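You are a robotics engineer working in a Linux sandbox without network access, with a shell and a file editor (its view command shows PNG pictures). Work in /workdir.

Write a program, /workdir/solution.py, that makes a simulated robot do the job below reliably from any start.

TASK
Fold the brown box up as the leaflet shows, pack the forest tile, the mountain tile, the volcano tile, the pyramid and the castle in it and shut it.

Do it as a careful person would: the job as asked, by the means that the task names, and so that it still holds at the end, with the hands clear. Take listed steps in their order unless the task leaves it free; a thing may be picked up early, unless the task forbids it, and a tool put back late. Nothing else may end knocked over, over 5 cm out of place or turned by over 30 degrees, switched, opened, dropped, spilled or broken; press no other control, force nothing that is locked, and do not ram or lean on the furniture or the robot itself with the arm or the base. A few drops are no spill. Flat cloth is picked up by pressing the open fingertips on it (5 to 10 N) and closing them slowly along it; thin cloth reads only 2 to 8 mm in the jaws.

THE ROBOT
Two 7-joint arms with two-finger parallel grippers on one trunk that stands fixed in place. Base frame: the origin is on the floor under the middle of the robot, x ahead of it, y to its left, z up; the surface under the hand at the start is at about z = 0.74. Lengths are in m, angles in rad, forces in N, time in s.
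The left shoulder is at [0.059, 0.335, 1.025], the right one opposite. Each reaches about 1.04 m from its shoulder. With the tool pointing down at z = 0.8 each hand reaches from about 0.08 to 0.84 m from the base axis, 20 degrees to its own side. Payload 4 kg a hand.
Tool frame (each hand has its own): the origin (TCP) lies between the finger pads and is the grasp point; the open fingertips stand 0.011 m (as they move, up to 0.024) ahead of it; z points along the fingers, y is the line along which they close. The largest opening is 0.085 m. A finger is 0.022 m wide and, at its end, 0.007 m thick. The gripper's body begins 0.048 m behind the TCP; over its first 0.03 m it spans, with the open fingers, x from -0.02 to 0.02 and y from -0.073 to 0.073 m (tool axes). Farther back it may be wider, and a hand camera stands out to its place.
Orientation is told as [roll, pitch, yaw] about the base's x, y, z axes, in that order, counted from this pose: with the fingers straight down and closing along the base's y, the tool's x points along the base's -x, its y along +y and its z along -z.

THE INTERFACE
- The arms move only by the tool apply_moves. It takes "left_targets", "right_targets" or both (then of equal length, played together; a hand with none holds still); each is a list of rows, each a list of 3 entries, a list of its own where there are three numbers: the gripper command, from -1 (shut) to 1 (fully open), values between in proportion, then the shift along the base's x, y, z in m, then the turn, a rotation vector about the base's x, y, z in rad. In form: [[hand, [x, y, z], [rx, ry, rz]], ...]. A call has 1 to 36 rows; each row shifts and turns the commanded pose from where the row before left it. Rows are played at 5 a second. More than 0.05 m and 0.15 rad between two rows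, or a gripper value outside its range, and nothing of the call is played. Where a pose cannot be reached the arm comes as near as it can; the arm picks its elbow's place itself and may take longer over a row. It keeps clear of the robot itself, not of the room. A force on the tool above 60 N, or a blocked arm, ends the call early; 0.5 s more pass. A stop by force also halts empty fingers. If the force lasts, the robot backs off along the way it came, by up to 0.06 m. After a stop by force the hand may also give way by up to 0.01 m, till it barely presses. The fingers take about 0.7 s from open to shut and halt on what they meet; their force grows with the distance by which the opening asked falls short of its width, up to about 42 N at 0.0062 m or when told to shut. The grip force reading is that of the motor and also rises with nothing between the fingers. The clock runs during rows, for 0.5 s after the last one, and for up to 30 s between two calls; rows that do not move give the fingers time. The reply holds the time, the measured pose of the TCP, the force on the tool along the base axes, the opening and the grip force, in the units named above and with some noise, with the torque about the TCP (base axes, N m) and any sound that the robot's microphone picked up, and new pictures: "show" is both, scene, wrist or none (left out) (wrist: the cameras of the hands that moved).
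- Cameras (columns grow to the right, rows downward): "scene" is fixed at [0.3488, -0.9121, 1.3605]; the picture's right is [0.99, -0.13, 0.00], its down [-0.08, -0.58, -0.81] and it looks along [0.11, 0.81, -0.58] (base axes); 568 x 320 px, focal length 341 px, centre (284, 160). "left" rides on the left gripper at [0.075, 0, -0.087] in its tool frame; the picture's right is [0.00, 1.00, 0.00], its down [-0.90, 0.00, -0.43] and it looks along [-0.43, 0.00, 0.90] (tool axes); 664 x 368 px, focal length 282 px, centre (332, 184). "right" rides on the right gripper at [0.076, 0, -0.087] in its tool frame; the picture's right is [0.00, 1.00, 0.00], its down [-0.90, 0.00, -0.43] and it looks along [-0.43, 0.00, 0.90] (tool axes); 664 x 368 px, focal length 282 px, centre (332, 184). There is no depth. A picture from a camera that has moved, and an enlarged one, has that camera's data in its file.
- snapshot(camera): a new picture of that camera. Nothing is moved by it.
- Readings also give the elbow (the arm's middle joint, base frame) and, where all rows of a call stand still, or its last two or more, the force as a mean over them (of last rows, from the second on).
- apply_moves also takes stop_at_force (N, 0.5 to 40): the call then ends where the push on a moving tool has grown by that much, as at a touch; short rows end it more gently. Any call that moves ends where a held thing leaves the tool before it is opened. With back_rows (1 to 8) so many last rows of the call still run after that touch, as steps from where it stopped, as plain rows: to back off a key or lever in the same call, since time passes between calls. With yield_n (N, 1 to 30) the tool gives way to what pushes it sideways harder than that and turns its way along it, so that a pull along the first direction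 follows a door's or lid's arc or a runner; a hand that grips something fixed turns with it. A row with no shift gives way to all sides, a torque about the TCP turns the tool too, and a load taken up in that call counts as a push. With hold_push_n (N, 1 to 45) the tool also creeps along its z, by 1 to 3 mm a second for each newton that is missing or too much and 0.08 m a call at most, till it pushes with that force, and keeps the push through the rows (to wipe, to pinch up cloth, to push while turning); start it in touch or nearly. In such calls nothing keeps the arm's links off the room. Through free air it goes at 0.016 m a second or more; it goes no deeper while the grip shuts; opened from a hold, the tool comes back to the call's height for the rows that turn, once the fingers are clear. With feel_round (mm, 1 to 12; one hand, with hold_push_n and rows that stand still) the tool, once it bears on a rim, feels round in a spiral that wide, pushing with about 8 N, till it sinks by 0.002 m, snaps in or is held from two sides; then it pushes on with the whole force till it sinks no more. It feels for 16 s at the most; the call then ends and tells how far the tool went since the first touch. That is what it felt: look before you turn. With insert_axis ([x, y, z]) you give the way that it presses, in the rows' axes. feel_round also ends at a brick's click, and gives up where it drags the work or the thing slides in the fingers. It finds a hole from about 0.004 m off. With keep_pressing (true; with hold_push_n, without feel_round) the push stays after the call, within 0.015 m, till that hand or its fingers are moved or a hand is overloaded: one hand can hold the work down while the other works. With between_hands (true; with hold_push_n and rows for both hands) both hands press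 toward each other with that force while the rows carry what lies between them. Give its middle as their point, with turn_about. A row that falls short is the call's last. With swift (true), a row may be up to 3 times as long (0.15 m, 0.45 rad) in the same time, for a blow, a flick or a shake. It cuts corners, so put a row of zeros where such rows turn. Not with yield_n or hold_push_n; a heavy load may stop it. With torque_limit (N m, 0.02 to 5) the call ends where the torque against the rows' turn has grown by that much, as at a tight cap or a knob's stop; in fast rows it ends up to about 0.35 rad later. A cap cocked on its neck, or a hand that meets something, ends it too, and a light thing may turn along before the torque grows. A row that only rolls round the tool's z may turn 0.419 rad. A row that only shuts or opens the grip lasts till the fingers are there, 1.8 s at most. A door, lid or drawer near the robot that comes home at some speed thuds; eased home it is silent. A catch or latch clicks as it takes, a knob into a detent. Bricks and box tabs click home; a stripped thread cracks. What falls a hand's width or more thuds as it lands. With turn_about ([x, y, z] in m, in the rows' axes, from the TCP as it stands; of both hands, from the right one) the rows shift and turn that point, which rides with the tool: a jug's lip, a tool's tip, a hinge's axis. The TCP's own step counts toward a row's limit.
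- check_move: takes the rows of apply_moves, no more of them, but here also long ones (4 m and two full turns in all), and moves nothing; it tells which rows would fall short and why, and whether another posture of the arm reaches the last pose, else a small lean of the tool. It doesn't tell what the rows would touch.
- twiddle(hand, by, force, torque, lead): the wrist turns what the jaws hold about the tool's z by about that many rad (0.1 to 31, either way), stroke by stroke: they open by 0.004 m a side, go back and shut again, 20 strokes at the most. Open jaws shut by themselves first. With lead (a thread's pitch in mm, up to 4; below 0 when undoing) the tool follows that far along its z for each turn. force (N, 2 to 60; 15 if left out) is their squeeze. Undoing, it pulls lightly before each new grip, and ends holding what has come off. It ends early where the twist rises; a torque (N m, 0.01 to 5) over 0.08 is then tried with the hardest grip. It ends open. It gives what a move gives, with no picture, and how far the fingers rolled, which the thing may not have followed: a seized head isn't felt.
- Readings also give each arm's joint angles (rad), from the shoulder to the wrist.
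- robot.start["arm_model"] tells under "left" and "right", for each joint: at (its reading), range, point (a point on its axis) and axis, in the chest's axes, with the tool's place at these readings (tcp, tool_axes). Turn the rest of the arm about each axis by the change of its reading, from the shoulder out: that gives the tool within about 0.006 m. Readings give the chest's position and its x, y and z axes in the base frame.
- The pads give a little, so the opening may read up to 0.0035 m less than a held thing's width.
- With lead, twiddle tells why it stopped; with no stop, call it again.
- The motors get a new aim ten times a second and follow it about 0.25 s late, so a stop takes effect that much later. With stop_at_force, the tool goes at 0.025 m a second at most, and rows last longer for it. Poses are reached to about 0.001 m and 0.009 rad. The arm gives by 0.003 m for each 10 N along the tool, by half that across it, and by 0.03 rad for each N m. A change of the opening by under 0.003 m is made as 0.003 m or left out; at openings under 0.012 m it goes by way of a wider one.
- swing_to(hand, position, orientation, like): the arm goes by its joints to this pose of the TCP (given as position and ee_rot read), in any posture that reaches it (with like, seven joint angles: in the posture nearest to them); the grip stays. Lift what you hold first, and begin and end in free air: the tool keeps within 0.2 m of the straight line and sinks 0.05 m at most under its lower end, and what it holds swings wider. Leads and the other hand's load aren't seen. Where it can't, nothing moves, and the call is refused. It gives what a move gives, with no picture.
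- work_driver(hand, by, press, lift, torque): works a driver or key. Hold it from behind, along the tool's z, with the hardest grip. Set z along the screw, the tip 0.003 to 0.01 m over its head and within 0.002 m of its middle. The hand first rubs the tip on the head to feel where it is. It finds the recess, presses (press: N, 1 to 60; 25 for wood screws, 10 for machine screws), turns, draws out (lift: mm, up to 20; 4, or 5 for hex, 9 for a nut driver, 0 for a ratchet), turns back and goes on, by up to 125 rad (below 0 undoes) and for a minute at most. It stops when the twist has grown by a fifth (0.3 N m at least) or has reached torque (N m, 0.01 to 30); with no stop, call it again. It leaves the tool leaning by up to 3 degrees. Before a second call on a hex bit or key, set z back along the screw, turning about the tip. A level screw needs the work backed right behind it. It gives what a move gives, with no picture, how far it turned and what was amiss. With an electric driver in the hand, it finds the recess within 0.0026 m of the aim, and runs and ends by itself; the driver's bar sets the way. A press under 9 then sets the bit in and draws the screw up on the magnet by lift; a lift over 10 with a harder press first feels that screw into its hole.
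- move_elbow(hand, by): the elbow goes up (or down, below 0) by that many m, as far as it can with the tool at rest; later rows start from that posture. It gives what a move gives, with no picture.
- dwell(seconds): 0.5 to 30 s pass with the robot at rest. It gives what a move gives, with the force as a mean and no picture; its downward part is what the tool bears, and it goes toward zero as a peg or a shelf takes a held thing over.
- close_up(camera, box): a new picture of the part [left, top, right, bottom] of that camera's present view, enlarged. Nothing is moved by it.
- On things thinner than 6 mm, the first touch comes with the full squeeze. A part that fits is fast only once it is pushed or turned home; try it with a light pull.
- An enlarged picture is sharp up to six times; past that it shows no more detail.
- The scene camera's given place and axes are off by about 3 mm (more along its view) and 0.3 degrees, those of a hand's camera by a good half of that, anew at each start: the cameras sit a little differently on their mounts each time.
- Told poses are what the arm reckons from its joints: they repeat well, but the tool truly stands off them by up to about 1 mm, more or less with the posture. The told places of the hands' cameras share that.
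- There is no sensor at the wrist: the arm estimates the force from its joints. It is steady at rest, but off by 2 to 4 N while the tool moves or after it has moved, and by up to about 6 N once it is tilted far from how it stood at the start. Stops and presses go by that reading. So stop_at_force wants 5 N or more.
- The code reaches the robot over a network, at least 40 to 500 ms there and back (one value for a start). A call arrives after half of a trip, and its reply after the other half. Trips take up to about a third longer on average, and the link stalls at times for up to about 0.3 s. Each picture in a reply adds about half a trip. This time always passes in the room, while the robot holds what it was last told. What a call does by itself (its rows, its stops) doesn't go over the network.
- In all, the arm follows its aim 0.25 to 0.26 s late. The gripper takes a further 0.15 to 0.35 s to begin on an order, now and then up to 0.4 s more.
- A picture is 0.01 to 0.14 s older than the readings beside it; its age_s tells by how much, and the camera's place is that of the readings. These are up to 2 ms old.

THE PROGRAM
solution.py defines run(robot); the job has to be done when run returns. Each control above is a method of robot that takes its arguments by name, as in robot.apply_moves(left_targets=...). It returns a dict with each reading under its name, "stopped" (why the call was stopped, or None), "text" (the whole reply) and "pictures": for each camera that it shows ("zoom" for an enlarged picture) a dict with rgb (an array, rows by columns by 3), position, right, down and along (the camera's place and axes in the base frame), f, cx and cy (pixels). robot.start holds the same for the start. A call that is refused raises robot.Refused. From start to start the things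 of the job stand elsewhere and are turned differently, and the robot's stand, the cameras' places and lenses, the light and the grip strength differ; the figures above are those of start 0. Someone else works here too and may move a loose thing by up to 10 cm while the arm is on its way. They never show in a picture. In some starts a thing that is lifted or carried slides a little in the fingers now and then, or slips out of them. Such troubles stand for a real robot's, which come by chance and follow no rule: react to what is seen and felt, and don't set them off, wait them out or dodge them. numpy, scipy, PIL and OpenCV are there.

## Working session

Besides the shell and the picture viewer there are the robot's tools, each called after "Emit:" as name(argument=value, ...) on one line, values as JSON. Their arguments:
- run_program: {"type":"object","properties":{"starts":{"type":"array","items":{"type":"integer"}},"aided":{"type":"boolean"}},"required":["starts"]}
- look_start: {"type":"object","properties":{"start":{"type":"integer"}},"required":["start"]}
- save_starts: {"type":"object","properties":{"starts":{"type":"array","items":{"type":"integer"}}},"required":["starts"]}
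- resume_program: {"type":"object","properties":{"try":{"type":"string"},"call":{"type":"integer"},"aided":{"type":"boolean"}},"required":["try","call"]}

Start 0 reads:
t: 0.0
left_position: [0.4677, 0.2768, 1.0818]
left_ee_rot: [0.0, 0.0, 0.0]
left_ft_force: [0.0, 0.0, 0.0]
left_ft_torque: [0.0, 0.0, 0.0]
left_gripper_width: 0.0851
left_gripper_force: 0.1
left_joint angles: [-0.162, 0.265, -0.387, 1.456, 0.099, 1.44, 2.916]
left_elbow: [0.1649, 0.3529, 1.432]
right_position: [0.4471, -0.1069, 1.0833]
right_ee_rot: [0.0, 0.0, 0.0]
right_ft_force: [0.0, 0.0, 0.0]
right_ft_torque: [0.0, 0.0, 0.0]
right_gripper_width: 0.0851
right_gripper_force: 0.0
right_joint angles: [0.241, 0.356, -0.419, 1.333, 0.143, 1.48, 2.494]
right_elbow: [0.2008, -0.301, 1.4201]
chest position: [-0.0001, 0.0001, 1.0248]
chest axes: [[1.0, 0.0, 0.0], [0.0, 1.0, 0.0], [0.0, 0.0, 1.0]]
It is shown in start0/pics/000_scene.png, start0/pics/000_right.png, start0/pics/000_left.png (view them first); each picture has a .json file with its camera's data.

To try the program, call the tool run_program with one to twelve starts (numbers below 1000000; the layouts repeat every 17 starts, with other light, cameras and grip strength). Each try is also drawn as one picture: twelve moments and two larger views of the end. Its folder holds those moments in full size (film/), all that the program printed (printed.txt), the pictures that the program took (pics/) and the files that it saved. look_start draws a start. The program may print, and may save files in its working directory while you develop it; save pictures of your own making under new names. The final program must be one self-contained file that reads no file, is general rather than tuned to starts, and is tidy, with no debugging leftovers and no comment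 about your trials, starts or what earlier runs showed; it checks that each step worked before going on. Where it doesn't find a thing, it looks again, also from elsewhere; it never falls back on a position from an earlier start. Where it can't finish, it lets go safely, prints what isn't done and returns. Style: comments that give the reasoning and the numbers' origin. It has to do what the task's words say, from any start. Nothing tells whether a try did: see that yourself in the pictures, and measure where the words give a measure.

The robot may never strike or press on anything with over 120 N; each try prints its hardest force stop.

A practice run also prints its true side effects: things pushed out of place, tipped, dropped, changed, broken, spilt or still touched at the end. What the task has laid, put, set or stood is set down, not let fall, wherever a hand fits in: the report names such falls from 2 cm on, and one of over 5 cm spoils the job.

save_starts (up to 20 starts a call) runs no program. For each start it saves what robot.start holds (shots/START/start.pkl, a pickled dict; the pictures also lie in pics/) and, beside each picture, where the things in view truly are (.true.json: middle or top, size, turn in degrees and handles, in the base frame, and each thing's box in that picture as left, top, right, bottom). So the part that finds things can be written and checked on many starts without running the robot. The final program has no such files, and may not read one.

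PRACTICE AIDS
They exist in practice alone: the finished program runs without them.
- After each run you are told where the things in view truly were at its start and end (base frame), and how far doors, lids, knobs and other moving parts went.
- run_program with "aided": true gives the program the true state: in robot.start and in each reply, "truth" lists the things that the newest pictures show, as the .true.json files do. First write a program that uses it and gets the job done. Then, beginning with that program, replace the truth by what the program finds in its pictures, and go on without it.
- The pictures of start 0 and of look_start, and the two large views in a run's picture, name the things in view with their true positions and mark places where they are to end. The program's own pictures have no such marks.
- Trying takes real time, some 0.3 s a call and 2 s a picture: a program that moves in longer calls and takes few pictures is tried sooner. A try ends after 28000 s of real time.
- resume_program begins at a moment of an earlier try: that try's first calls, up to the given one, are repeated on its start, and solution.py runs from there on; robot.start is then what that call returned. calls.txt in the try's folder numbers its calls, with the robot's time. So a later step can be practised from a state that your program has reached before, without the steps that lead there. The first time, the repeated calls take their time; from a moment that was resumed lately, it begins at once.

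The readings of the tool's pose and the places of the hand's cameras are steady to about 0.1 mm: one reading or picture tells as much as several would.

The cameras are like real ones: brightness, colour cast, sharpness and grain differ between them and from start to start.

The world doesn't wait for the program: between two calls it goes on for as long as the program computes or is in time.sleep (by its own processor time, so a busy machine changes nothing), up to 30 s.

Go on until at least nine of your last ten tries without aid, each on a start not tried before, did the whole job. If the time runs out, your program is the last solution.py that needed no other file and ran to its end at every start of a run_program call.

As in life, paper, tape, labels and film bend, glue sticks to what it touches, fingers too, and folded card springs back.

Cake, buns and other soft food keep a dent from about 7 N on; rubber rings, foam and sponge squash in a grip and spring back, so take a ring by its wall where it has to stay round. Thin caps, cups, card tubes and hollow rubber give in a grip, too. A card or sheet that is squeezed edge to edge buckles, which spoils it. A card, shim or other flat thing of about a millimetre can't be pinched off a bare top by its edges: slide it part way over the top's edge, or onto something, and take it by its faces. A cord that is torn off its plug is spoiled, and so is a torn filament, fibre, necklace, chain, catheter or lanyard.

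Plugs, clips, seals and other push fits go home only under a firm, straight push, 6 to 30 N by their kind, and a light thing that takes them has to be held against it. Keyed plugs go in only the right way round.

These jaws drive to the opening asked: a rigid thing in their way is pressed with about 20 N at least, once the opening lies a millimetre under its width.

```bash
cd /workdir; ls -laR . | head -60; cat start0/pics/*.json; nproc; free -g; python3 -V; pip list 2>/dev/null | head -80
```

```text
.:
total 16
drwxr-xr-x  4 agent agent 4096 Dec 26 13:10 .
drwxr-xr-x 22 root  root  4096 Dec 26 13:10 ..
drwxr-xr-x  2 agent agent 4096 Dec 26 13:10 pics
drwxr-xr-x  3 agent agent 4096 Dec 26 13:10 start0

./pics:
total 8
drwxr-xr-x 2 agent agent 4096 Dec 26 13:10 .
drwxr-xr-x 4 agent agent 4096 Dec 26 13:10 ..

./start0:
total 12
drwxr-xr-x 3 agent agent 4096 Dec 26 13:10 .
drwxr-xr-x 4 agent agent 4096 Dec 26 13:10 ..
drwxr-xr-x 2 agent agent 4096 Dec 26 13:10 pics

./start0/pics:
total 984
drwxr-xr-x 2 agent agent   4096 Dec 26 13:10 .
drwxr-xr-x 3 agent agent   4096 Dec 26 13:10 ..
-rw-r--r-- 1 agent agent    193 Jan  1  1970 000_left.json
-rw-r--r-- 1 agent agent 353069 Jan  1  1970 000_left.png
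-rw-r--r-- 1 agent agent    191 Jan  1  1970 000_right.json
-rw-r--r-- 1 agent agent 352870 Jan  1  1970 000_right.png
-rw-r--r-- 1 agent agent    199 Jan  1  1970 000_scene.json
-rw-r--r-- 1 agent agent 270532 Jan  1  1970 000_scene.png
{"position": [0.3935, 0.2761, 1.1699], "right": [-0.0002, 1.0, 0.0004], "down": [0.9031, -0.0, 0.4294], "along": [0.4294, 0.0004, -0.9031], "f": 282.3, "cx": 332.0, "cy": 184.0, "age_s": 0.048}{"position": [0.3713, -0.1067, 1.1713], "right": [-0.0003, 1.0, 0.0006], "down": [0.903, 0.0, 0.4298], "along": [0.4298, 0.0007, -0.903], "f": 282.3, "cx": 332.0, "cy": 184.0, "age_s": 0.018}{"position": [0.3488, -0.9121, 1.3605], "right": [0.9909, -0.1349, 0.0], "down": [-0.0785, -0.5769, -0.8131], "along": [0.1097, 0.8056, -0.5822], "f": 341.0, "cx": 284.0, "cy": 160.0, "age_s": 0.075}2
               total        used        free      shared  buff/cache   available
Mem:               3           0           3           0           0           3
Swap:              0           0           0
Python 3.13.15
```

View /workdir/start0/pics/000_scene.png

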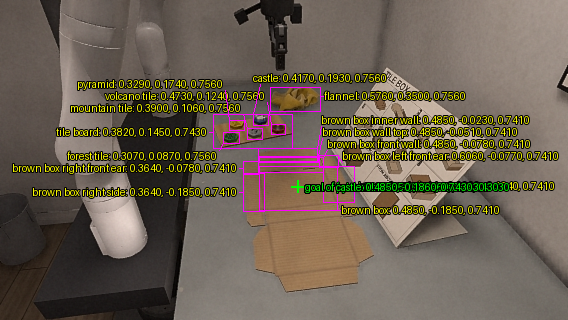

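View /workdir/start0/pics/000_right.png

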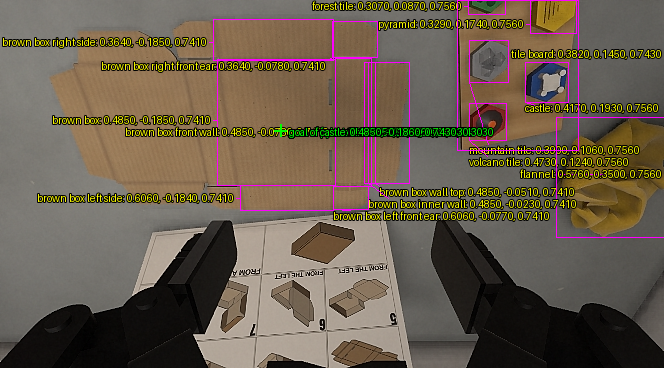

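View /workdir/start0/pics/000_left.png

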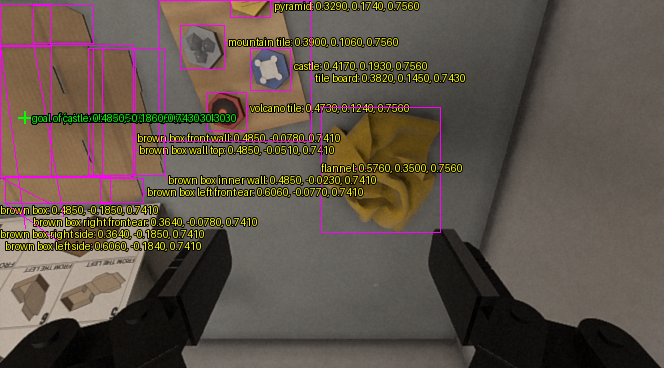

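Emit:
save_starts(starts=[0,1,2,3,4,5,6,7,8,9,10,11,12,13,14,15,16])

```text
shots/0: start.pkl, pics/000_scene.true.json, pics/000_right.true.json, pics/000_left.true.json
shots/1: start.pkl, pics/000_scene.true.json, pics/000_right.true.json, pics/000_left.true.json
shots/2: start.pkl, pics/000_scene.true.json, pics/000_right.true.json, pics/000_left.true.json
shots/3: start.pkl, pics/000_scene.true.json, pics/000_right.true.json, pics/000_left.true.json
shots/4: start.pkl, pics/000_scene.true.json, pics/000_right.true.json, pics/000_left.true.json
shots/5: start.pkl, pics/000_scene.true.json, pics/000_right.true.json, pics/000_left.true.json
shots/6: start.pkl, pics/000_scene.true.json, pics/000_right.true.json, pics/000_left.true.json
shots/7: start.pkl, pics/000_scene.true.json, pics/000_right.true.json, pics/000_left.true.json
shots/8: start.pkl, pics/000_scene.true.json, pics/000_right.true.json, pics/000_left.true.json
shots/9: start.pkl, pics/000_scene.true.json, pics/000_right.true.json, pics/000_left.true.json
shots/10: start.pkl, pics/000_scene.true.json, pics/000_right.true.json, pics/000_left.true.json
shots/11: start.pkl, pics/000_scene.true.json, pics/000_right.true.json, pics/000_left.true.json
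shots/12: start.pkl, pics/000_scene.true.json, pics/000_right.true.json, pics/000_left.true.json
shots/13: start.pkl, pics/000_scene.true.json, pics/000_right.true.json, pics/000_left.true.json
shots/14: start.pkl, pics/000_scene.true.json, pics/000_right.true.json, pics/000_left.true.json
shots/15: start.pkl, pics/000_scene.true.json, pics/000_right.true.json, pics/000_left.true.json
shots/16: start.pkl, pics/000_scene.true.json, pics/000_right.true.json, pics/000_left.true.json
```

```bash
cd /workdir; ls -R shots | head -40; cat shots/0/pics/*scene.true.json; python3 -c "
import pickle
d=pickle.load(open('shots/0/start.pkl','rb'))
for k,v in d.items():
    if k!='pictures': print(k,':',v)
"; python3 -c "import numpy, scipy, cv2, PIL; print(numpy.__version__, scipy.__version__, cv2.__version__, PIL.__version__)"; python3 -c "import matplotlib"; python3 -c "import mujoco"
```

```text
shots:
0
1
10
11
12
13
14
15
16
2
3
4
5
6
7
8
9

shots/0:
pics
start.pkl

shots/0/pics:
000_left.json
000_left.png
000_left.true.json
000_right.json
000_right.png
000_right.true.json
000_scene.json
000_scene.png
000_scene.true.json

shots/1:
pics
start.pkl

shots/1/pics:
000_left.json
{"time_s": 0.0, "things": [{"name": "brown box", "centre": [0.485, -0.185, 0.741], "size": [0.193, 0.163, 0.003], "yaw": -180.0, "tilt": 0, "foot_top_z": [0.74, 0.743], "box": [259, 166, 337, 210]}, {"name": "forest tile", "centre": [0.307, 0.087, 0.756], "size": [0.054, 0.047, 0.02], "yaw": -167.0, "tilt": 0, "foot_top_z": [0.746, 0.766], "box": [223, 132, 239, 143]}, {"name": "brown box inside", "top": [0.485, -0.186, 0.743], "size": [0.166, 0.126], "yaw": -180.0}, {"name": "mountain tile", "centre": [0.39, 0.106, 0.756], "size": [0.054, 0.047, 0.02], "yaw": -167.0, "tilt": 0, "foot_top_z": [0.746, 0.766],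 "box": [247, 128, 262, 139]}, {"name": "volcano tile", "centre": [0.473, 0.124, 0.756], "size": [0.054, 0.047, 0.021], "yaw": -167.0, "tilt": 0, "foot_top_z": [0.746, 0.767], "box": [271, 124, 285, 134]}, {"name": "pyramid", "centre": [0.329, 0.174, 0.756], "size": [0.054, 0.047, 0.021], "yaw": -167.0, "tilt": 0, "foot_top_z": [0.746, 0.767], "box": [229, 120, 244, 130]}, {"name": "castle", "centre": [0.417, 0.193, 0.756], "size": [0.054, 0.047, 0.021], "yaw": -167.0, "tilt": 0, "foot_top_z": [0.746, 0.767], "box": [253, 114, 268, 125]}, {"name": "brown box front wall", "centre": [0.485, -0.078, 0.741], "moves": "turns", "axis": [1.0, 0.0, 0.0], "pivot": [0.485, -0.103, 0.741], "now": -0.0, "shut_open": [90.0, 0.0], "box": [258, 157, 323, 172]}, {"name": "brown box wall top", "centre": [0.485, -0.051, 0.741], "moves": "turns", "axis": [1.0, 0.0, 0.0], "pivot": [0.485, -0.054, 0.741], "now": -0.0, "shut_open": [90.0, 0.0], "box": [259, 156, 318, 162]}, {"name": "flannel", "centre": [0.576, 0.35, 0.756], "corners": [[0.498, 0.281, 0.741], [0.585, 0.267, 0.758], [0.692, 0.4, 0.741], [0.49, 0.436, 0.744]], "top_z": 0.789, "own_corners": [[0.692, 0.4, 0.741], [0.628, 0.317, 0.741], [0.498, 0.281, 0.741], [0.502, 0.431, 0.741]], "lies_open": 0.33, "box": [270, 87, 320, 111]}, {"name": "brown box right front ear", "centre": [0.364, -0.078, 0.741], "handles": [[0.368, -0.055, 0.741]], "moves": "turns", "axis": [1.0, 0.0, 0.0], "pivot": [0.363, -0.107, 0.741], "now": -0.0, "shut_open": [90.0, 0.0], "box": [243, 161, 258, 174]}, {"name": "brown box inner wall", "centre": [0.485, -0.023, 0.741], "handles": [[0.485, -0.007, 0.741]], "moves": "turns", "axis": [1.0, 0.0, 0.0], "pivot": [0.485, -0.047, 0.741], "now": -0.0, "shut_open": [90.0, 0.0], "box": [258, 148, 317, 161]}, {"name":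 "brown box right side", "centre": [0.364, -0.185, 0.741], "moves": "turns", "axis": [0.0, 1.0, 0.0], "pivot": [0.389, -0.185, 0.741], "now": 0.0, "shut_open": [90.0, 0.0], "box": [243, 173, 264, 211]}, {"name": "tile board", "centre": [0.382, 0.145, 0.743], "size": [0.15, 0.25, 0.006], "yaw": -77.0, "tilt": 0, "foot_top_z": [0.74, 0.746], "box": [213, 114, 292, 148]}, {"name": "brown box left front ear", "centre": [0.606, -0.077, 0.741], "handles": [[0.596, -0.054, 0.741]], "moves": "turns", "axis": [1.0, 0.0, 0.0], "pivot": [0.607, -0.106, 0.741], "now": -0.0, "shut_open": [90.0, 0.0], "box": [319, 155, 338, 167]}, {"name": "brown box left side", "centre": [0.606, -0.184, 0.741], "moves": "turns", "axis": [0.0, -1.0, 0.0], "pivot": [0.582, -0.184, 0.741], "now": 0.0, "shut_open": [90.0, 0.0], "box": [323, 166, 354, 202]}]}stopped : None
text : t: 0.0
left_position: [0.4677, 0.2768, 1.0818]
left_ee_rot: [0.0, 0.0, 0.0]
left_ft_force: [0.0, 0.0, 0.0]
left_ft_torque: [0.0, 0.0, 0.0]
left_gripper_width: 0.0851
left_gripper_force: 0.1
left_joint angles: [-0.162, 0.265, -0.387, 1.456, 0.099, 1.44, 2.916]
left_elbow: [0.1649, 0.3529, 1.432]
right_position: [0.4471, -0.1069, 1.0833]
right_ee_rot: [0.0, 0.0, 0.0]
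right_ft_force: [0.0, 0.0, 0.0]
right_ft_torque: [0.0, 0.0, 0.0]
right_gripper_width: 0.0851
right_gripper_force: 0.0
right_joint angles: [0.241, 0.356, -0.419, 1.333, 0.143, 1.48, 2.494]
right_elbow: [0.2008, -0.301, 1.4201]
chest position: [-0.0001, 0.0001, 1.0248]
chest axes: [[1.0, 0.0, 0.0], [0.0, 1.0, 0.0], [0.0, 0.0, 1.0]]
t : 0.0
left_position : [0.4677, 0.2768, 1.0818]
left_ee_rot : [0.0, 0.0, 0.0]
left_ft_force : [0.0, 0.0, 0.0]
left_ft_torque : [0.0, 0.0, 0.0]
left_gripper_width : 0.0851
left_gripper_force : 0.1
left_joint angles : [-0.162, 0.265, -0.387, 1.456, 0.099, 1.44, 2.916]
left_elbow : [0.1649, 0.3529, 1.432]
right_position : [0.4471, -0.1069, 1.0833]
right_ee_rot : [0.0, 0.0, 0.0]
right_ft_force : [0.0, 0.0, 0.0]
right_ft_torque : [0.0, 0.0, 0.0]
right_gripper_width : 0.0851
right_gripper_force : 0.0
right_joint angles : [0.241, 0.356, -0.419, 1.333, 0.143, 1.48, 2.494]
right_elbow : [0.2008, -0.301, 1.4201]
chest position : [-0.0001, 0.0001, 1.0248]
chest axes : [[1.0, 0.0, 0.0], [0.0, 1.0, 0.0], [0.0, 0.0, 1.0]]
arm_model : {'left': {'at': [-0.16266, 0.26459, -0.38711, 1.4563, 0.09948, 1.44025, 2.9161], 'range': [[-3.05433, 3.05433], [-2.19911, 2.19911], [-3.05433, 3.05433], [0.03491, 2.53073], [-3.05433, 3.05433], [-2.04204, 2.04204], [-3.05433, 3.05433]], 'point': [[0.06, 0.33, -0.1284], [0.0591, 0.3353, 0.0], [0.1124, 0.3505, 0.2031], [0.1653, 0.3532, 0.4068], [0.3654, 0.3008, 0.3802], [0.4678, 0.2772, 0.3664], [0.4677, 0.277, 0.199]], 'axis': [[0.0, 0.0, -1.0], [-0.1619, 0.9868, 0.0], [0.258, 0.0423, 0.9652], [0.2096, 0.9728, -0.0987], [0.9664, -0.2215, -0.1302], [0.2233, 0.9747, -0.0003], [-0.0001, -0.0003, -1.0]], 'slides': [False, False, False, False, False, False, False], 'tcp': [0.4677, 0.277, 0.0569], 'tool_axes': [[-1.0, -0.0002, 0.0001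], [-0.0002, 1.0, -0.0003], [-0.0001, -0.0003, -1.0]]}, 'right': {'at': [0.24103, 0.3557, -0.41818, 1.33413, 0.14277, 1.48056, 2.49338], 'range': [[-3.05433, 3.05433], [-2.19911, 2.19911], [-3.05433, 3.05433], [0.03491, 2.53073], [-3.05433, 3.05433], [-2.04204, 2.04204], [-3.05433, 3.05433]], 'point': [[0.06, -0.33, -0.1284], [0.0613, -0.3352, 0.0], [0.134, -0.3239, 0.1972], [0.2014, -0.3014, 0.3953], [0.3631, -0.1709, 0.3775], [0.4471, -0.107, 0.368], [0.447, -0.1069, 0.2006]], 'axis': [[0.0, 0.0, 1.0], [-0.2386, 0.9711, 0.0], [-0.3382, -0.0831, -0.9374], [-0.5877, 0.7966, 0.1414], [-0.7938, -0.6015, 0.0897], [-0.604, 0.797, -0.0003], [-0.0005, 0.0, 1.0]], 'slides': [False, False, False, False, False, False, False], 'tcp': [0.4471, -0.1069, 0.0585], 'tool_axes': [[-1.0, -0.0002, -0.0005], [-0.0002, 1.0, 0.0], [0.0005, 0.0, -1.0]]}}
2.3.5 1.16.1 4.12.0 12.3.0Traceback (most recent call last):
  File "<string>", line 1, in <module>
    import matplotlib
ModuleNotFoundError: No module named 'matplotlib'
```

```bash
cd /workdir; python3 -c "
from PIL import Image
ims=[Image.open(f'shots/{i}/pics/000_scene.png').convert('RGB') for i in range(17)]
W,H=ims[0].size
m=Image.new('RGB',(W*3,H*3))
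for i in range(9): m.paste(ims[i],((i%3)*W,(i//3)*H))
m.save('pics/m1.png')
m=Image.new('RGB',(W*3,H*3))
for i in range(9,17): m.paste(ims[i],(((i-9)%3)*W,((i-9)//3)*H))
m.save('pics/m2.png')
"
python3 - <<'E'
import json
for i in range(17):
    T={}
    for c in ['scene','left','right']:
        for t in json.load(open(f'/workdir/shots/{i}/pics/000_{c}.true.json'))['things']:
            T[t['name']]=t
    print(i,[ (k,T[k].get('centre'),T[k].get('size'),T[k].get('yaw')) for k in T if k in('brown box','tile board')], [k for k in T if not k.startswith('brown box') and 'tile' not in k and k not in('castle','pyramid')])
    print('    ',[ (k[:4],T[k].get('centre')[:2]) for k in T if 'tile' in k and 'board' not in k or k in('castle','pyramid')])
E
```

```text
0 [('brown box', [0.485, -0.185, 0.741], [0.193, 0.163, 0.003], -180.0), ('tile board', [0.382, 0.145, 0.743], [0.15, 0.25, 0.006], -77.0)] ['flannel']
     [('fore', [0.307, 0.087]), ('moun', [0.39, 0.106]), ('volc', [0.473, 0.124]), ('pyra', [0.329, 0.174]), ('cast', [0.417, 0.193])]
1 [('brown box', [0.548, -0.193, 0.741], [0.193, 0.163, 0.003], 168.0), ('tile board', [0.605, 0.141, 0.743], [0.15, 0.25, 0.006], -111.0)] ['flannel']
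     [('fore', [0.511, 0.134]), ('moun', [0.59, 0.104]), ('volc', [0.67, 0.073]), ('pyra', [0.577, 0.194]), ('cast', [0.661, 0.162])]
2 [('brown box', [0.391, -0.251, 0.741], [0.193, 0.163, 0.003], -180.0), ('tile board', [0.498, 0.08, 0.743], [0.15, 0.25, 0.006], 88.0)] ['flannel']
     [('fore', [0.584, 0.117]), ('moun', [0.5, 0.12]), ('volc', [0.415, 0.124]), ('pyra', [0.541, 0.039]), ('cast', [0.451, 0.042])]
3 [('brown box', [0.468, -0.114, 0.741], [0.193, 0.163, 0.003], 145.0)] ['flannel']
     [('fore', [0.541, 0.226]), ('moun', [0.457, 0.212]), ('volc', [0.373, 0.197]), ('pyra', [0.515, 0.141]), ('cast', [0.426, 0.125])]
4 [('brown box', [0.57, -0.208, 0.741], [0.193, 0.163, 0.003], -157.0), ('tile board', [0.56, 0.144, 0.743], [0.15, 0.25, 0.006], -88.0)] []
     [('fore', [0.476, 0.101]), ('moun', [0.561, 0.104]), ('volc', [0.646, 0.107]), ('pyra', [0.513, 0.182]), ('cast', [0.603, 0.185])]
5 [('brown box', [0.58, -0.142, 0.741], [0.193, 0.163, 0.003], -172.0), ('tile board', [0.63, 0.129, 0.743], [0.15, 0.25, 0.006], -91.0)] []
     [('fore', [0.545, 0.09]), ('moun', [0.63, 0.089]), ('volc', [0.715, 0.088]), ('pyra', [0.586, 0.169]), ('cast', [0.676, 0.168])]
6 [('brown box', [0.465, -0.226, 0.741], [0.193, 0.163, 0.003], -177.0), ('tile board', [0.598, 0.079, 0.743], [0.15, 0.25, 0.006], -96.0)] []
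     [('fore', [0.509, 0.048]), ('moun', [0.594, 0.039]), ('volc', [0.679, 0.031]), ('pyra', [0.558, 0.124]), ('cast', [0.647, 0.114])]
7 [('brown box', [0.572, -0.273, 0.741], [0.193, 0.163, 0.003], -171.0)] []
     [('fore', [0.789, 0.134]), ('moun', [0.704, 0.134]), ('volc', [0.619, 0.135]), ('pyra', [0.748, 0.054]), ('cast', [0.658, 0.055])]
8 [('brown box', [0.462, -0.129, 0.741], [0.193, 0.163, 0.003], 174.0), ('tile board', [0.514, 0.2, 0.743], [0.15, 0.25, 0.006], 93.0)] []
     [('fore', [0.596, 0.245]), ('moun', [0.512, 0.24]), ('volc', [0.427, 0.236]), ('pyra', [0.561, 0.163]), ('cast', [0.471, 0.158])]
9 [('brown box', [0.584, -0.223, 0.741], [0.193, 0.163, 0.003], -161.0)] []
     [('fore', [0.416, 0.054]), ('moun', [0.5, 0.066]), ('volc', [0.585, 0.079]), ('pyra', [0.444, 0.139]), ('cast', [0.533, 0.152])]
10 [('brown box', [0.502, -0.045, 0.741], [0.193, 0.163, 0.003], 179.0)] ['flannel']
     [('fore', [0.377, 0.359]), ('moun', [0.41, 0.281]), ('volc', [0.443, 0.203]), ('pyra', [0.466, 0.354]), ('cast', [0.501, 0.271])]
11 [('brown box', [0.515, -0.268, 0.741], [0.193, 0.163, 0.003], -144.0), ('tile board', [0.56, 0.099, 0.743], [0.15, 0.25, 0.006], -81.0)] ['flannel']
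     [('fore', [0.482, 0.046]), ('moun', [0.566, 0.059]), ('volc', [0.65, 0.072]), ('pyra', [0.509, 0.131]), ('cast', [0.598, 0.145])]
12 [('brown box', [0.441, -0.235, 0.741], [0.193, 0.163, 0.003], 155.0), ('tile board', [0.396, 0.14, 0.743], [0.15, 0.25, 0.006], -99.0)] ['flannel']
     [('fore', [0.306, 0.114]), ('moun', [0.39, 0.101]), ('volc', [0.473, 0.087]), ('pyra', [0.358, 0.187]), ('cast', [0.447, 0.173])]
13 [('brown box', [0.548, -0.238, 0.741], [0.193, 0.163, 0.003], 178.0), ('tile board', [0.603, 0.08, 0.743], [0.15, 0.25, 0.006], -107.0)] []
     [('fore', [0.51, 0.067]), ('moun', [0.591, 0.042]), ('volc', [0.672, 0.016]), ('pyra', [0.571, 0.131]), ('cast', [0.657, 0.105])]
14 [('brown box', [0.466, -0.084, 0.741], [0.193, 0.163, 0.003], -141.0)] []
     [('fore', [0.679, 0.211]), ('moun', [0.595, 0.221]), ('volc', [0.511, 0.232]), ('pyra', [0.63, 0.136]), ('cast', [0.54, 0.147])]
15 [('brown box', [0.441, -0.05, 0.741], [0.193, 0.163, 0.003], -151.0)] []
     [('fore', [0.452, 0.197]), ('moun', [0.447, 0.281]), ('volc', [0.442, 0.366]), ('pyra', [0.37, 0.232]), ('cast', [0.365, 0.321])]
16 [('brown box', [0.392, -0.079, 0.741], [0.193, 0.163, 0.003], 164.0)] ['flannel']
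     [('fore', [0.335, 0.368]), ('moun', [0.311, 0.287]), ('volc', [0.286, 0.205]), ('pyra', [0.401, 0.307]), ('cast', [0.375, 0.221])]
```

View /workdir/pics/m1.png

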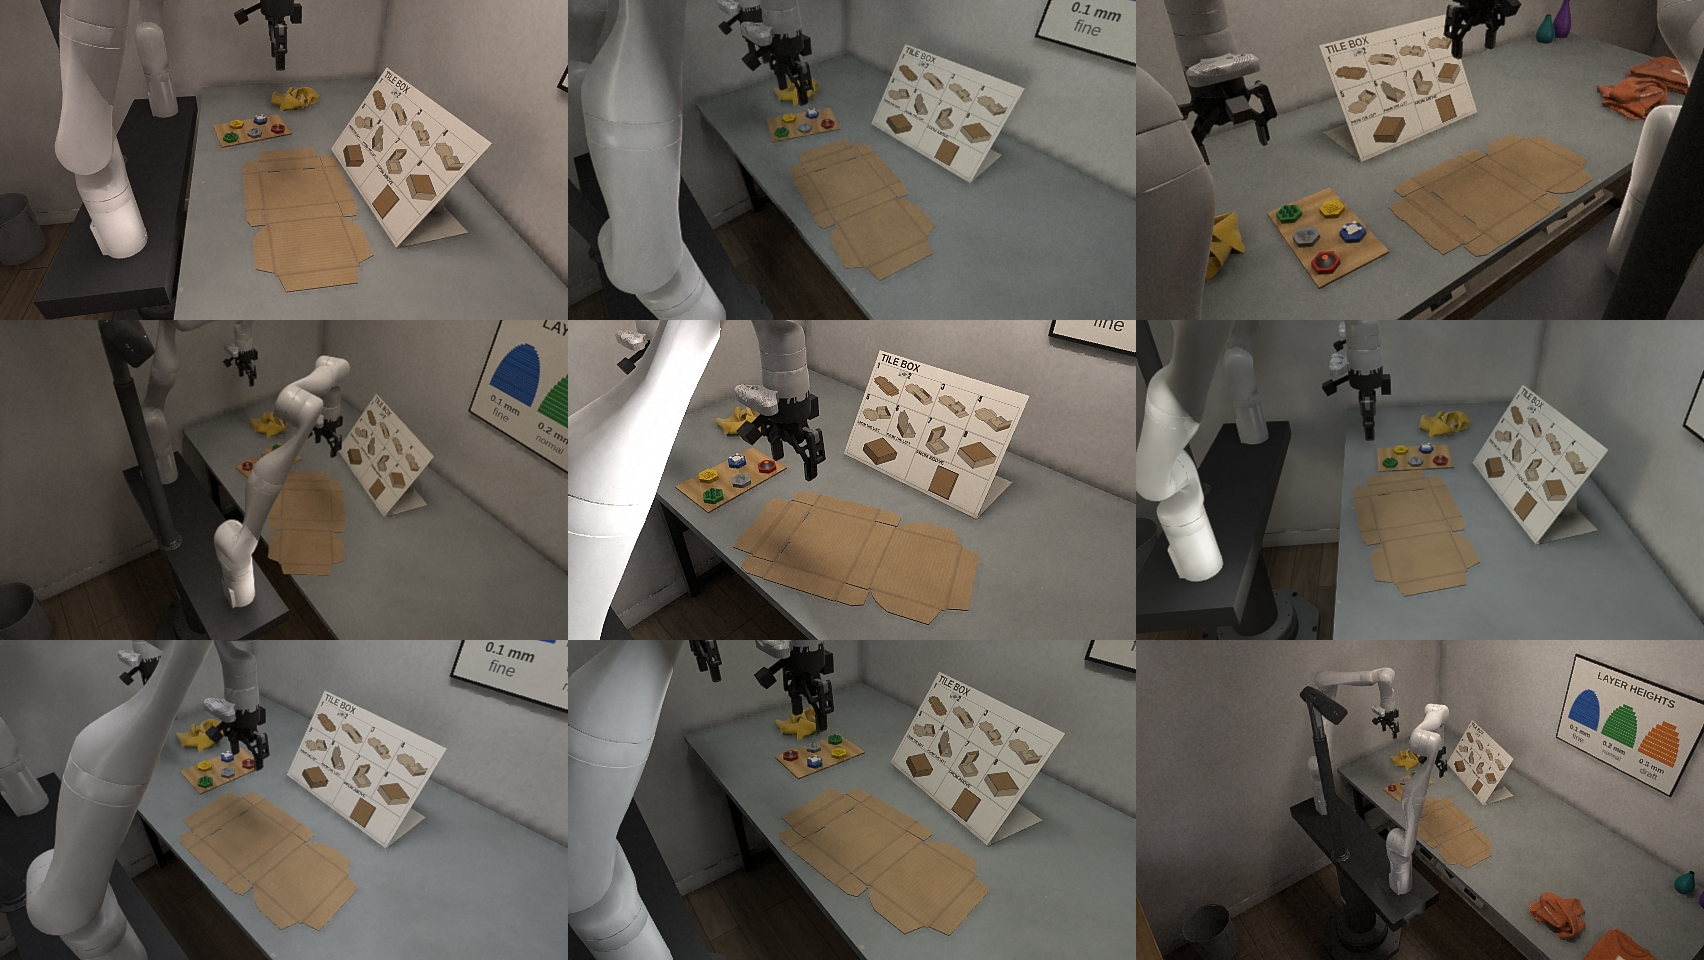

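View /workdir/pics/m2.png

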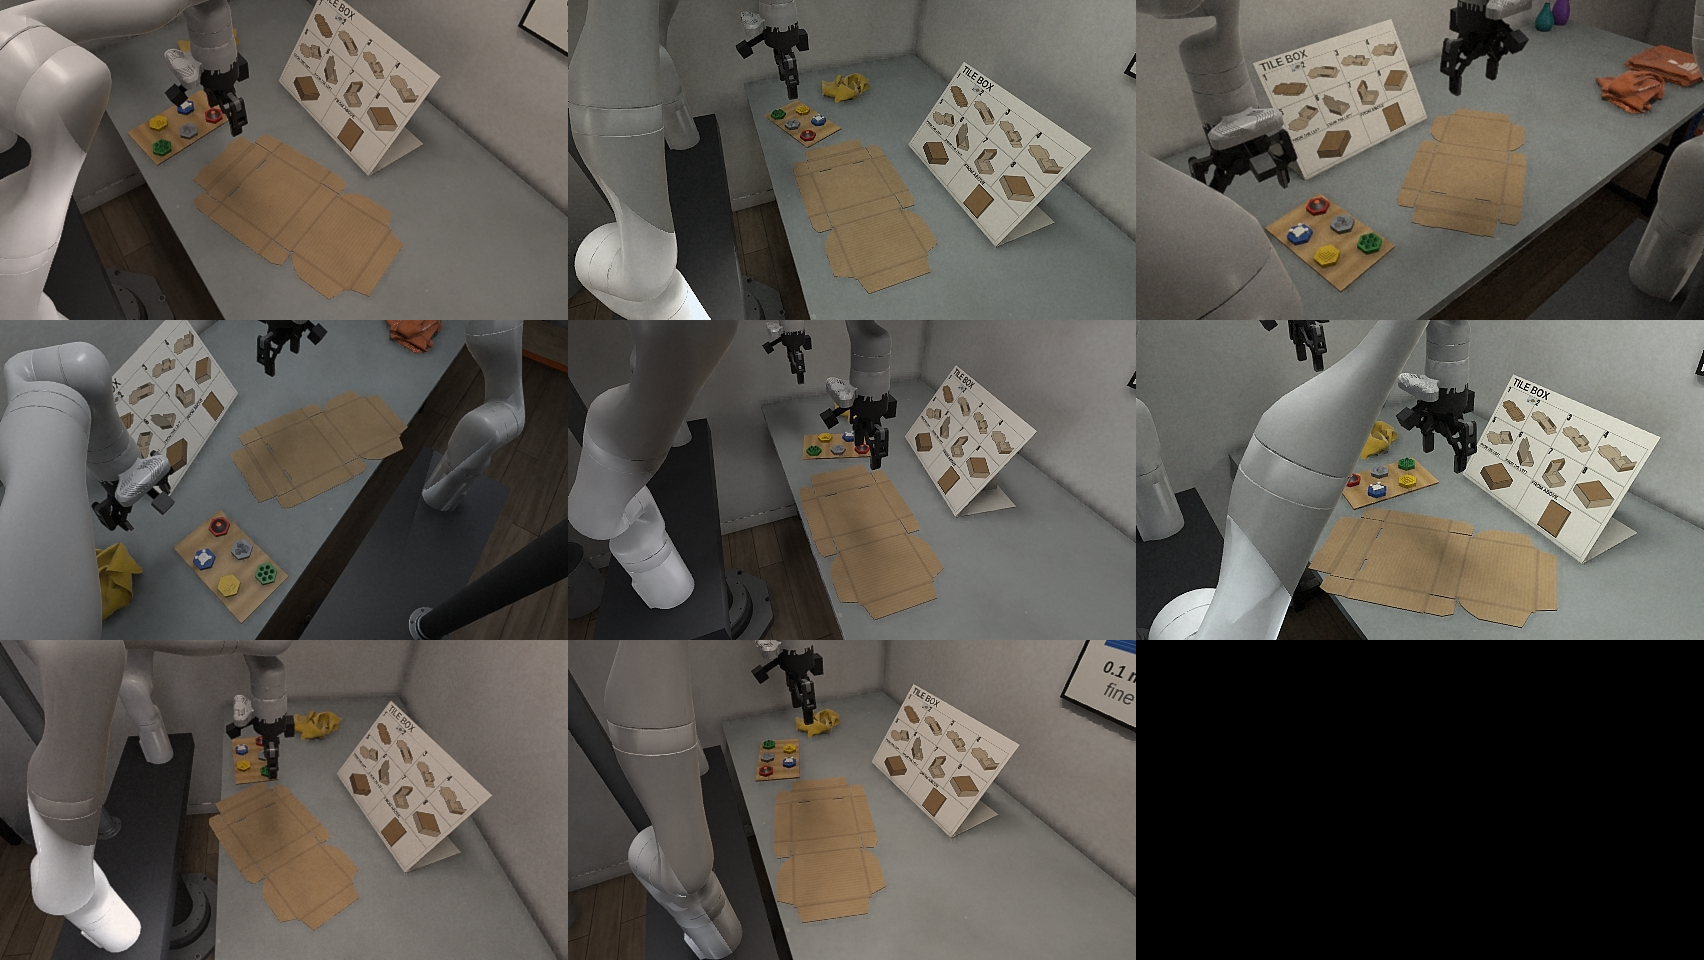

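```bash
cd /workdir; cat > solution.py <<'E'
import numpy as np, pickle
from PIL import Image
def run(robot):
    print(robot.start.keys())
    for t in robot.start.get('truth',[]) : print(t)
    r=robot.close_up(camera='scene', box=[270,25,470,200])
    for b in ([290,40,380,100],[360,50,460,115],[280,75,370,130],[350,90,450,150],[275,100,430,195]):
        r=robot.close_up(camera='scene', box=b)
    print(r['text'])
    print(r['pictures']['zoom']['rgb'].shape)
E
```

```text
(no output)
```

Emit:
run_program(starts=[4], aided=true)

```text
start 4: the program ran to its end; ended at 4 s after 6 calls; force stops 0; side effects: none; picture: runs/002_start4/film.png
truly, at the start (base frame, m): brown box middle [0.57, -0.208, 0.741], turned -157.0 degrees; forest tile middle [0.476, 0.101, 0.756], turned -178.0 degrees; brown box inside top [0.571, -0.209, 0.743], turned -157.0 degrees; mountain tile middle [0.561, 0.104, 0.756], turned -178.0 degrees; volcano tile middle [0.646, 0.107, 0.756], turned -178.0 degrees; pyramid middle [0.513, 0.182, 0.756], turned -178.0 degrees; castle middle [0.603, 0.185, 0.756], turned -178.0 degrees; brown box right side middle [0.459, -0.255, 0.741], turned to 0.0 degrees (shut 90.0, open 0.0); tile board middle [0.56, 0.144, 0.743], turned -88.0 degrees; brown box front wall middle [0.529, -0.11, 0.741], turned to -0.0 degrees (shut 90.0, open 0.0); brown box right front ear middle [0.417, -0.156, 0.741], turned to -0.0 degrees (shut 90.0, open 0.0); brown box wall top middle [0.518, -0.084, 0.741], turned to -0.0 degrees (shut 90.0, open 0.0); brown box inner wall middle [0.507, -0.059, 0.741], turned to 0.0 degrees (shut 90.0, open 0.0); brown box right back ear middle [0.501, -0.352, 0.741], turned to 0.0 degrees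 (shut 90.0, open 0.0); brown box back wall middle [0.612, -0.305, 0.741], turned to -0.0 degrees (shut 90.0, open 0.0); brown box left side middle [0.682, -0.16, 0.741], turned to 0.0 degrees (shut 90.0, open 0.0)
truly, at the end (base frame, m): brown box middle [0.57, -0.208, 0.741], turned -157.0 degrees; forest tile middle [0.476, 0.101, 0.756], turned -178.0 degrees; brown box inside top [0.571, -0.209, 0.743], turned -157.0 degrees; mountain tile middle [0.561, 0.104, 0.756], turned -178.0 degrees; volcano tile middle [0.646, 0.107, 0.756], turned -178.0 degrees; pyramid middle [0.513, 0.182, 0.756], turned -178.0 degrees; castle middle [0.603, 0.185, 0.756], turned -178.0 degrees; brown box right side middle [0.459, -0.255, 0.741], turned to 0.0 degrees (shut 90.0, open 0.0); tile board middle [0.56, 0.144, 0.743], turned -88.0 degrees; brown box front wall middle [0.529, -0.11, 0.741], turned to -0.0 degrees (shut 90.0, open 0.0); brown box right front ear middle [0.417, -0.156, 0.741], turned to -0.0 degrees (shut 90.0, open 0.0); brown box wall top middle [0.518, -0.084, 0.741], turned to -0.0 degrees (shut 90.0, open 0.0); brown box inner wall middle [0.507, -0.059, 0.741], turned to 0.0 degrees (shut 90.0, open 0.0); brown box right back ear middle [0.501, -0.352, 0.741], turned to 0.0 degrees (shut 90.0, open 0.0); brown box back wall middle [0.612, -0.305, 0.741], turned to -0.0 degrees (shut 90.0, open 0.0); brown box left side middle [0.682, -0.16, 0.741], turned to 0.0 degrees (shut 90.0, open 0.0)
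truly, parts that move: brown box right side turns from 90 (shut) to 0 (open) degrees: 0 at the start, 0 to 0 on the way, 0 at the end; brown box front wall turns from 90 (shut) to 0 (open) degrees: -0 at the start, -0 to -0 on the way, -0 at the end; brown box right front ear turns from 90 (shut) to 0 (open) degrees: -0 at the start, -0 to -0 on the way, -0 at the end; brown box wall top turns from 90 (shut) to 0 (open) degrees: -0 at the start, -0 to -0 on the way, -0 at the end; brown box inner wall turns from 90 (shut) to 0 (open) degrees: 0 at the start, 0 to 0 on the way, 0 at the end; brown box right back ear turns from 90 (shut) to 0 (open) degrees: 0 at the start, 0 to 0 on the way, 0 at the end; brown box back wall turns from 90 (shut) to 0 (open) degrees: -0 at the start, -0 to -0 on the way, -0 at the end; brown box left side turns from 90 (shut) to 0 (open) degrees: 0 at the start, 0 to 0 on the way, 0 at the end
 -178.0, 'tilt': 0, 'foot_top_z': [0.746, 0.766]}
{'name': 'brown box inside', 'top': [0.571, -0.209, 0.743], 'size': [0.166, 0.126], 'yaw': -157.0}
{'name': 'mountain tile', 'centre': [0.561, 0.104, 0.756], 'size': [0.054, 0.047, 0.02], 'yaw': -178.0, 'tilt': 0, 'foot_top_z': [0.746, 0.766]}
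{'name': 'volcano tile', 'centre': [0.646, 0.107, 0.756], 'size': [0.054, 0.047, 0.021], 'yaw': -178.0, 'tilt': 0, 'foot_top_z': [0.746, 0.767]}
{'name': 'pyramid', 'centre': [0.513, 0.182, 0.756], 'size': [0.054, 0.047, 0.021], 'yaw': -178.0, 'tilt': 0, 'foot_top_z': [0.746, 0.767]}
{'name': 'castle', 'centre': [0.603, 0.185, 0.756], 'size': [0.054, 0.047, 0.021], 'yaw': -178.0, 'tilt': 0, 'foot_top_z': [0.746, 0.767]}
{'name': 'brown box right side', 'centre': [0.459, -0.255, 0.741], 'moves': 'turns', 'axis': [-0.39, 0.92, 0.0], 'pivot': [0.482, -0.246, 0.741], 'now': 0.0, 'shut_open': [90.0, 0.0]}
{'name': 'tile board', 'centre': [0.56, 0.144, 0.743], 'size': [0.15, 0.25, 0.006], 'yaw': -88.0, 'tilt': 0, 'foot_top_z': [0.74, 0.746]}
{'name': 'brown box front wall', 'centre': [0.529, -0.11, 0.741], 'moves': 'turns', 'axis': [0.92, 0.39, 0.0], 'pivot': [0.538, -0.133, 0.741], 'now': -0.0, 'shut_open': [90.0, 0.0]}
{'name': 'brown box right front ear', 'centre': [0.417, -0.156, 0.741], 'handles': [[0.412, -0.134, 0.741]], 'moves': 'turns', 'axis': [0.92, 0.39, 0.0], 'pivot': [0.428, -0.184, 0.741], 'now': -0.0, 'shut_open': [90.0, 0.0]}
{'name': 'brown box wall top', 'centre': [0.518, -0.084, 0.741], 'moves': 'turns', 'axis': [0.92, 0.39, 0.0], 'pivot': [0.519, -0.088, 0.741], 'now': -0.0, 'shut_open': [90.0, 0.0]}
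{'name': 'brown box inner wall', 'centre': [0.507, -0.059, 0.741], 'handles': [[0.5, -0.044, 0.741]], 'moves': 'turns', 'axis': [0.92, 0.39, 0.0], 'pivot': [0.516, -0.081, 0.741], 'now': 0.0, 'shut_open': [90.0, 0.0]}
{'name': 'brown box right back ear', 'centre': [0.501, -0.352, 0.741], 'handles': [[0.513, -0.37, 0.741]], 'moves': 'turns', 'axis': [-0.92, -0.39, 0.0], 'pivot': [0.489, -0.327, 0.741], 'now': 0.0, 'shut_open': [90.0, 0.0]}
{'name': 'brown box back wall', 'centre': [0.612, -0.305, 0.741], 'moves': 'turns', 'axis': [-0.92, -0.39, 0.0], 'pivot': [0.602, -0.283, 0.741], 'now': -0.0, 'shut_open': [90.0, 0.0]}
{'name': 'brown box left side', 'centre': [0.682, -0.16, 0.741], 'moves': 'turns', 'axis': [0.39, -0.92, 0.0], 'pivot': [0.659, -0.17, 0.741], 'now': 0.0, 'shut_open': [90.0, 0.0]}
3.37 times; it has an f, cx and cy of its own
(320, 568, 3)
```

```bash
cd /workdir; ls -R runs/002_start4; cat runs/002_start4/calls.txt; head -c 1500 runs/002_start4/printed.txt; python3 -c "
from PIL import Image
import glob
fs=sorted(glob.glob('runs/002_start4/pics/*zoom*.png'))
print(fs)
ims=[Image.open(f).convert('RGB') for f in fs]
W,H=568,320
m=Image.new('RGB',(W*3,H*2))
for i,im in enumerate(ims): m.paste(im,((i%3)*W,(i//3)*H))
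m.save('pics/m1.png')"
```

```text
runs/002_start4:
calls.txt
film
film.png
pics
printed.txt
solution.py

runs/002_start4/film:
00_0s.png
01_0s.png
02_0s.png
03_0s.png
04_0s.png
05_0s.png
06_4s.png
07_4s.png
08_4s.png
09_4s.png
10_4s.png
11_4s.png

runs/002_start4/pics:
000_left.json
000_left.png
000_right.json
000_right.png
000_scene.json
000_scene.png
001_zoom.json
001_zoom.png
002_zoom.json
002_zoom.png
003_zoom.json
003_zoom.png
004_zoom.json
004_zoom.png
005_zoom.json
005_zoom.png
006_zoom.json
006_zoom.png
1 0.3 s close_up
2 1.1 s close_up
3 1.8 s close_up
4 2.4 s close_up
5 3.0 s close_up
6 3.8 s close_up
dict_keys(['stopped', 'text', 't', 'left_position', 'left_ee_rot', 'left_ft_force', 'left_ft_torque', 'left_gripper_width', 'left_gripper_force', 'left_joint angles', 'left_elbow', 'right_position', 'right_ee_rot', 'right_ft_force', 'right_ft_torque', 'right_gripper_width', 'right_gripper_force', 'right_joint angles', 'right_elbow', 'chest position', 'chest axes', 'truth', 'pictures', 'arm_model'])
{'name': 'brown box', 'centre': [0.57, -0.208, 0.741], 'size': [0.193, 0.163, 0.003], 'yaw': -157.0, 'tilt': 0, 'foot_top_z': [0.74, 0.743]}
{'name': 'forest tile', 'centre': [0.476, 0.101, 0.756], 'size': [0.054, 0.047, 0.02], 'yaw': -178.0, 'tilt': 0, 'foot_top_z': [0.746, 0.766]}
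{'name': 'brown box inside', 'top': [0.571, -0.209, 0.743], 'size': [0.166, 0.126], 'yaw': -157.0}
{'name': 'mountain tile', 'centre': [0.561, 0.104, 0.756], 'size': [0.054, 0.047, 0.02], 'yaw': -178.0, 'tilt': 0, 'foot_top_z': [0.746, 0.766]}
{'name': 'volcano tile', 'centre': [0.646, 0.107, 0.756], 'size': [0.054, 0.047, 0.021], 'yaw': -178.0, 'tilt': 0, 'foot_top_z': [0.746, 0.767]}
{'name': 'pyramid', 'centre': [0.513, 0.182, 0.756], 'size': [0.054, 0.047, 0.021], 'yaw': -178.0, 'tilt': 0, 'foot_top_z': [0.746, 0.767]}
{'name': 'castle', 'centre': [0.603, 0.185, 0.756], 'size': [0.054, 0.047, 0.021], 'yaw': -178.0, 'tilt': 0, 'foot_top_z': [0.746, 0.767]}
{'name': 'brown box right side', 'centre': [0.459, -0.255, 0.741], 'moves': 'turns', 'axis': [-0.39, 0.92, 0.0], 'pivot': [0.482, -0.246, 0.741], ['runs/002_start4/pics/001_zoom.png', 'runs/002_start4/pics/002_zoom.png', 'runs/002_start4/pics/003_zoom.png', 'runs/002_start4/pics/004_zoom.png', 'runs/002_start4/pics/005_zoom.png', 'runs/002_start4/pics/006_zoom.png']
```

View /workdir/pics/m1.png

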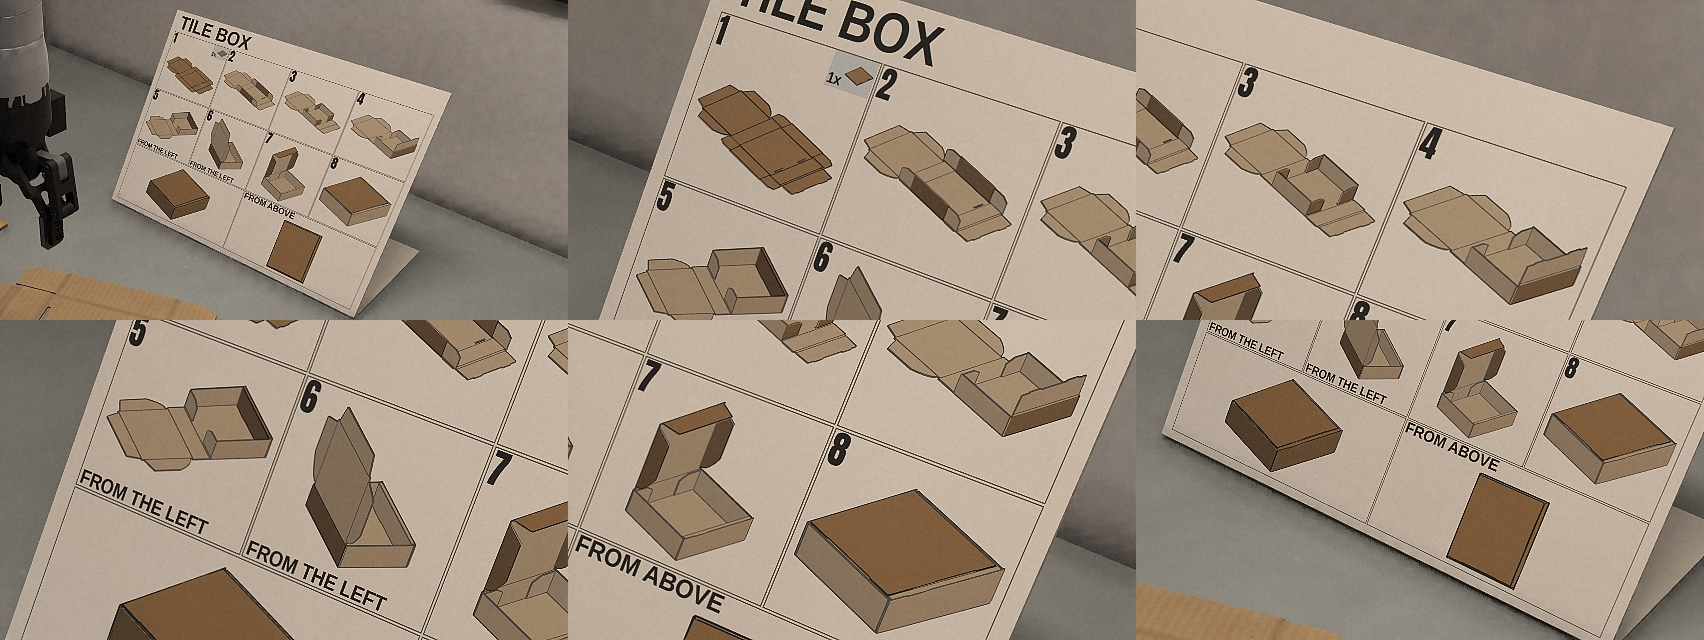

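```bash
cd /workdir; cat > solution.py <<'E'
import numpy as np, pickle, json
from scipy.spatial.transform import Rotation as Rot
R0=np.diag([-1.,1,-1])
def Rof(r,h): return Rot.from_euler('xyz',r[h+'_ee_rot']).as_matrix()@R0
def goto(robot,r,h,p,R,g=1,show='none'):
    p0=np.array(r[h+'_position']);Ra=Rof(r,h)
    dv=Rot.from_matrix(R@Ra.T).as_rotvec(); dp=np.array(p)-p0
    n=int(max(np.linalg.norm(dp)/.04,np.linalg.norm(dv)/.12))+1
    rows=[[g,list(dp/n),list(dv/n)]]*n+[[g,[0,0,0],[0,0,0]]]*2
    return robot.apply_moves(**{h+'_targets':rows},show=show)
def run(robot):
    r=robot.start
    tilt=Rot.from_euler('y',0.444).as_matrix()
    allt={}
    for y in (-0.14,-0.36):
        r=goto(robot,r,'right',[0.45,y,1.0],tilt@R0,show='wrist')
        print(r['text'])
        for t in r['truth']: allt[t['name']]=t
        for b in ([0,0,332,184],[166,0,498,184],[332,0,664,184],[0,130,332,314],[166,130,498,314],[332,130,664,314]):
            robot.close_up(camera='right',box=b)
    json.dump(allt,open('allt.json','w'))
    for t in allt.values(): print(t)
    r=goto(robot,r,'right',[0.52,-0.15,1.08],Rot.from_euler('y',-0.45).as_matrix()@R0,show='both')
    for b in ([166,0,498,184],[166,100,498,284]):
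            robot.close_up(camera='right',box=b)
E
```

```text
(no output)
```

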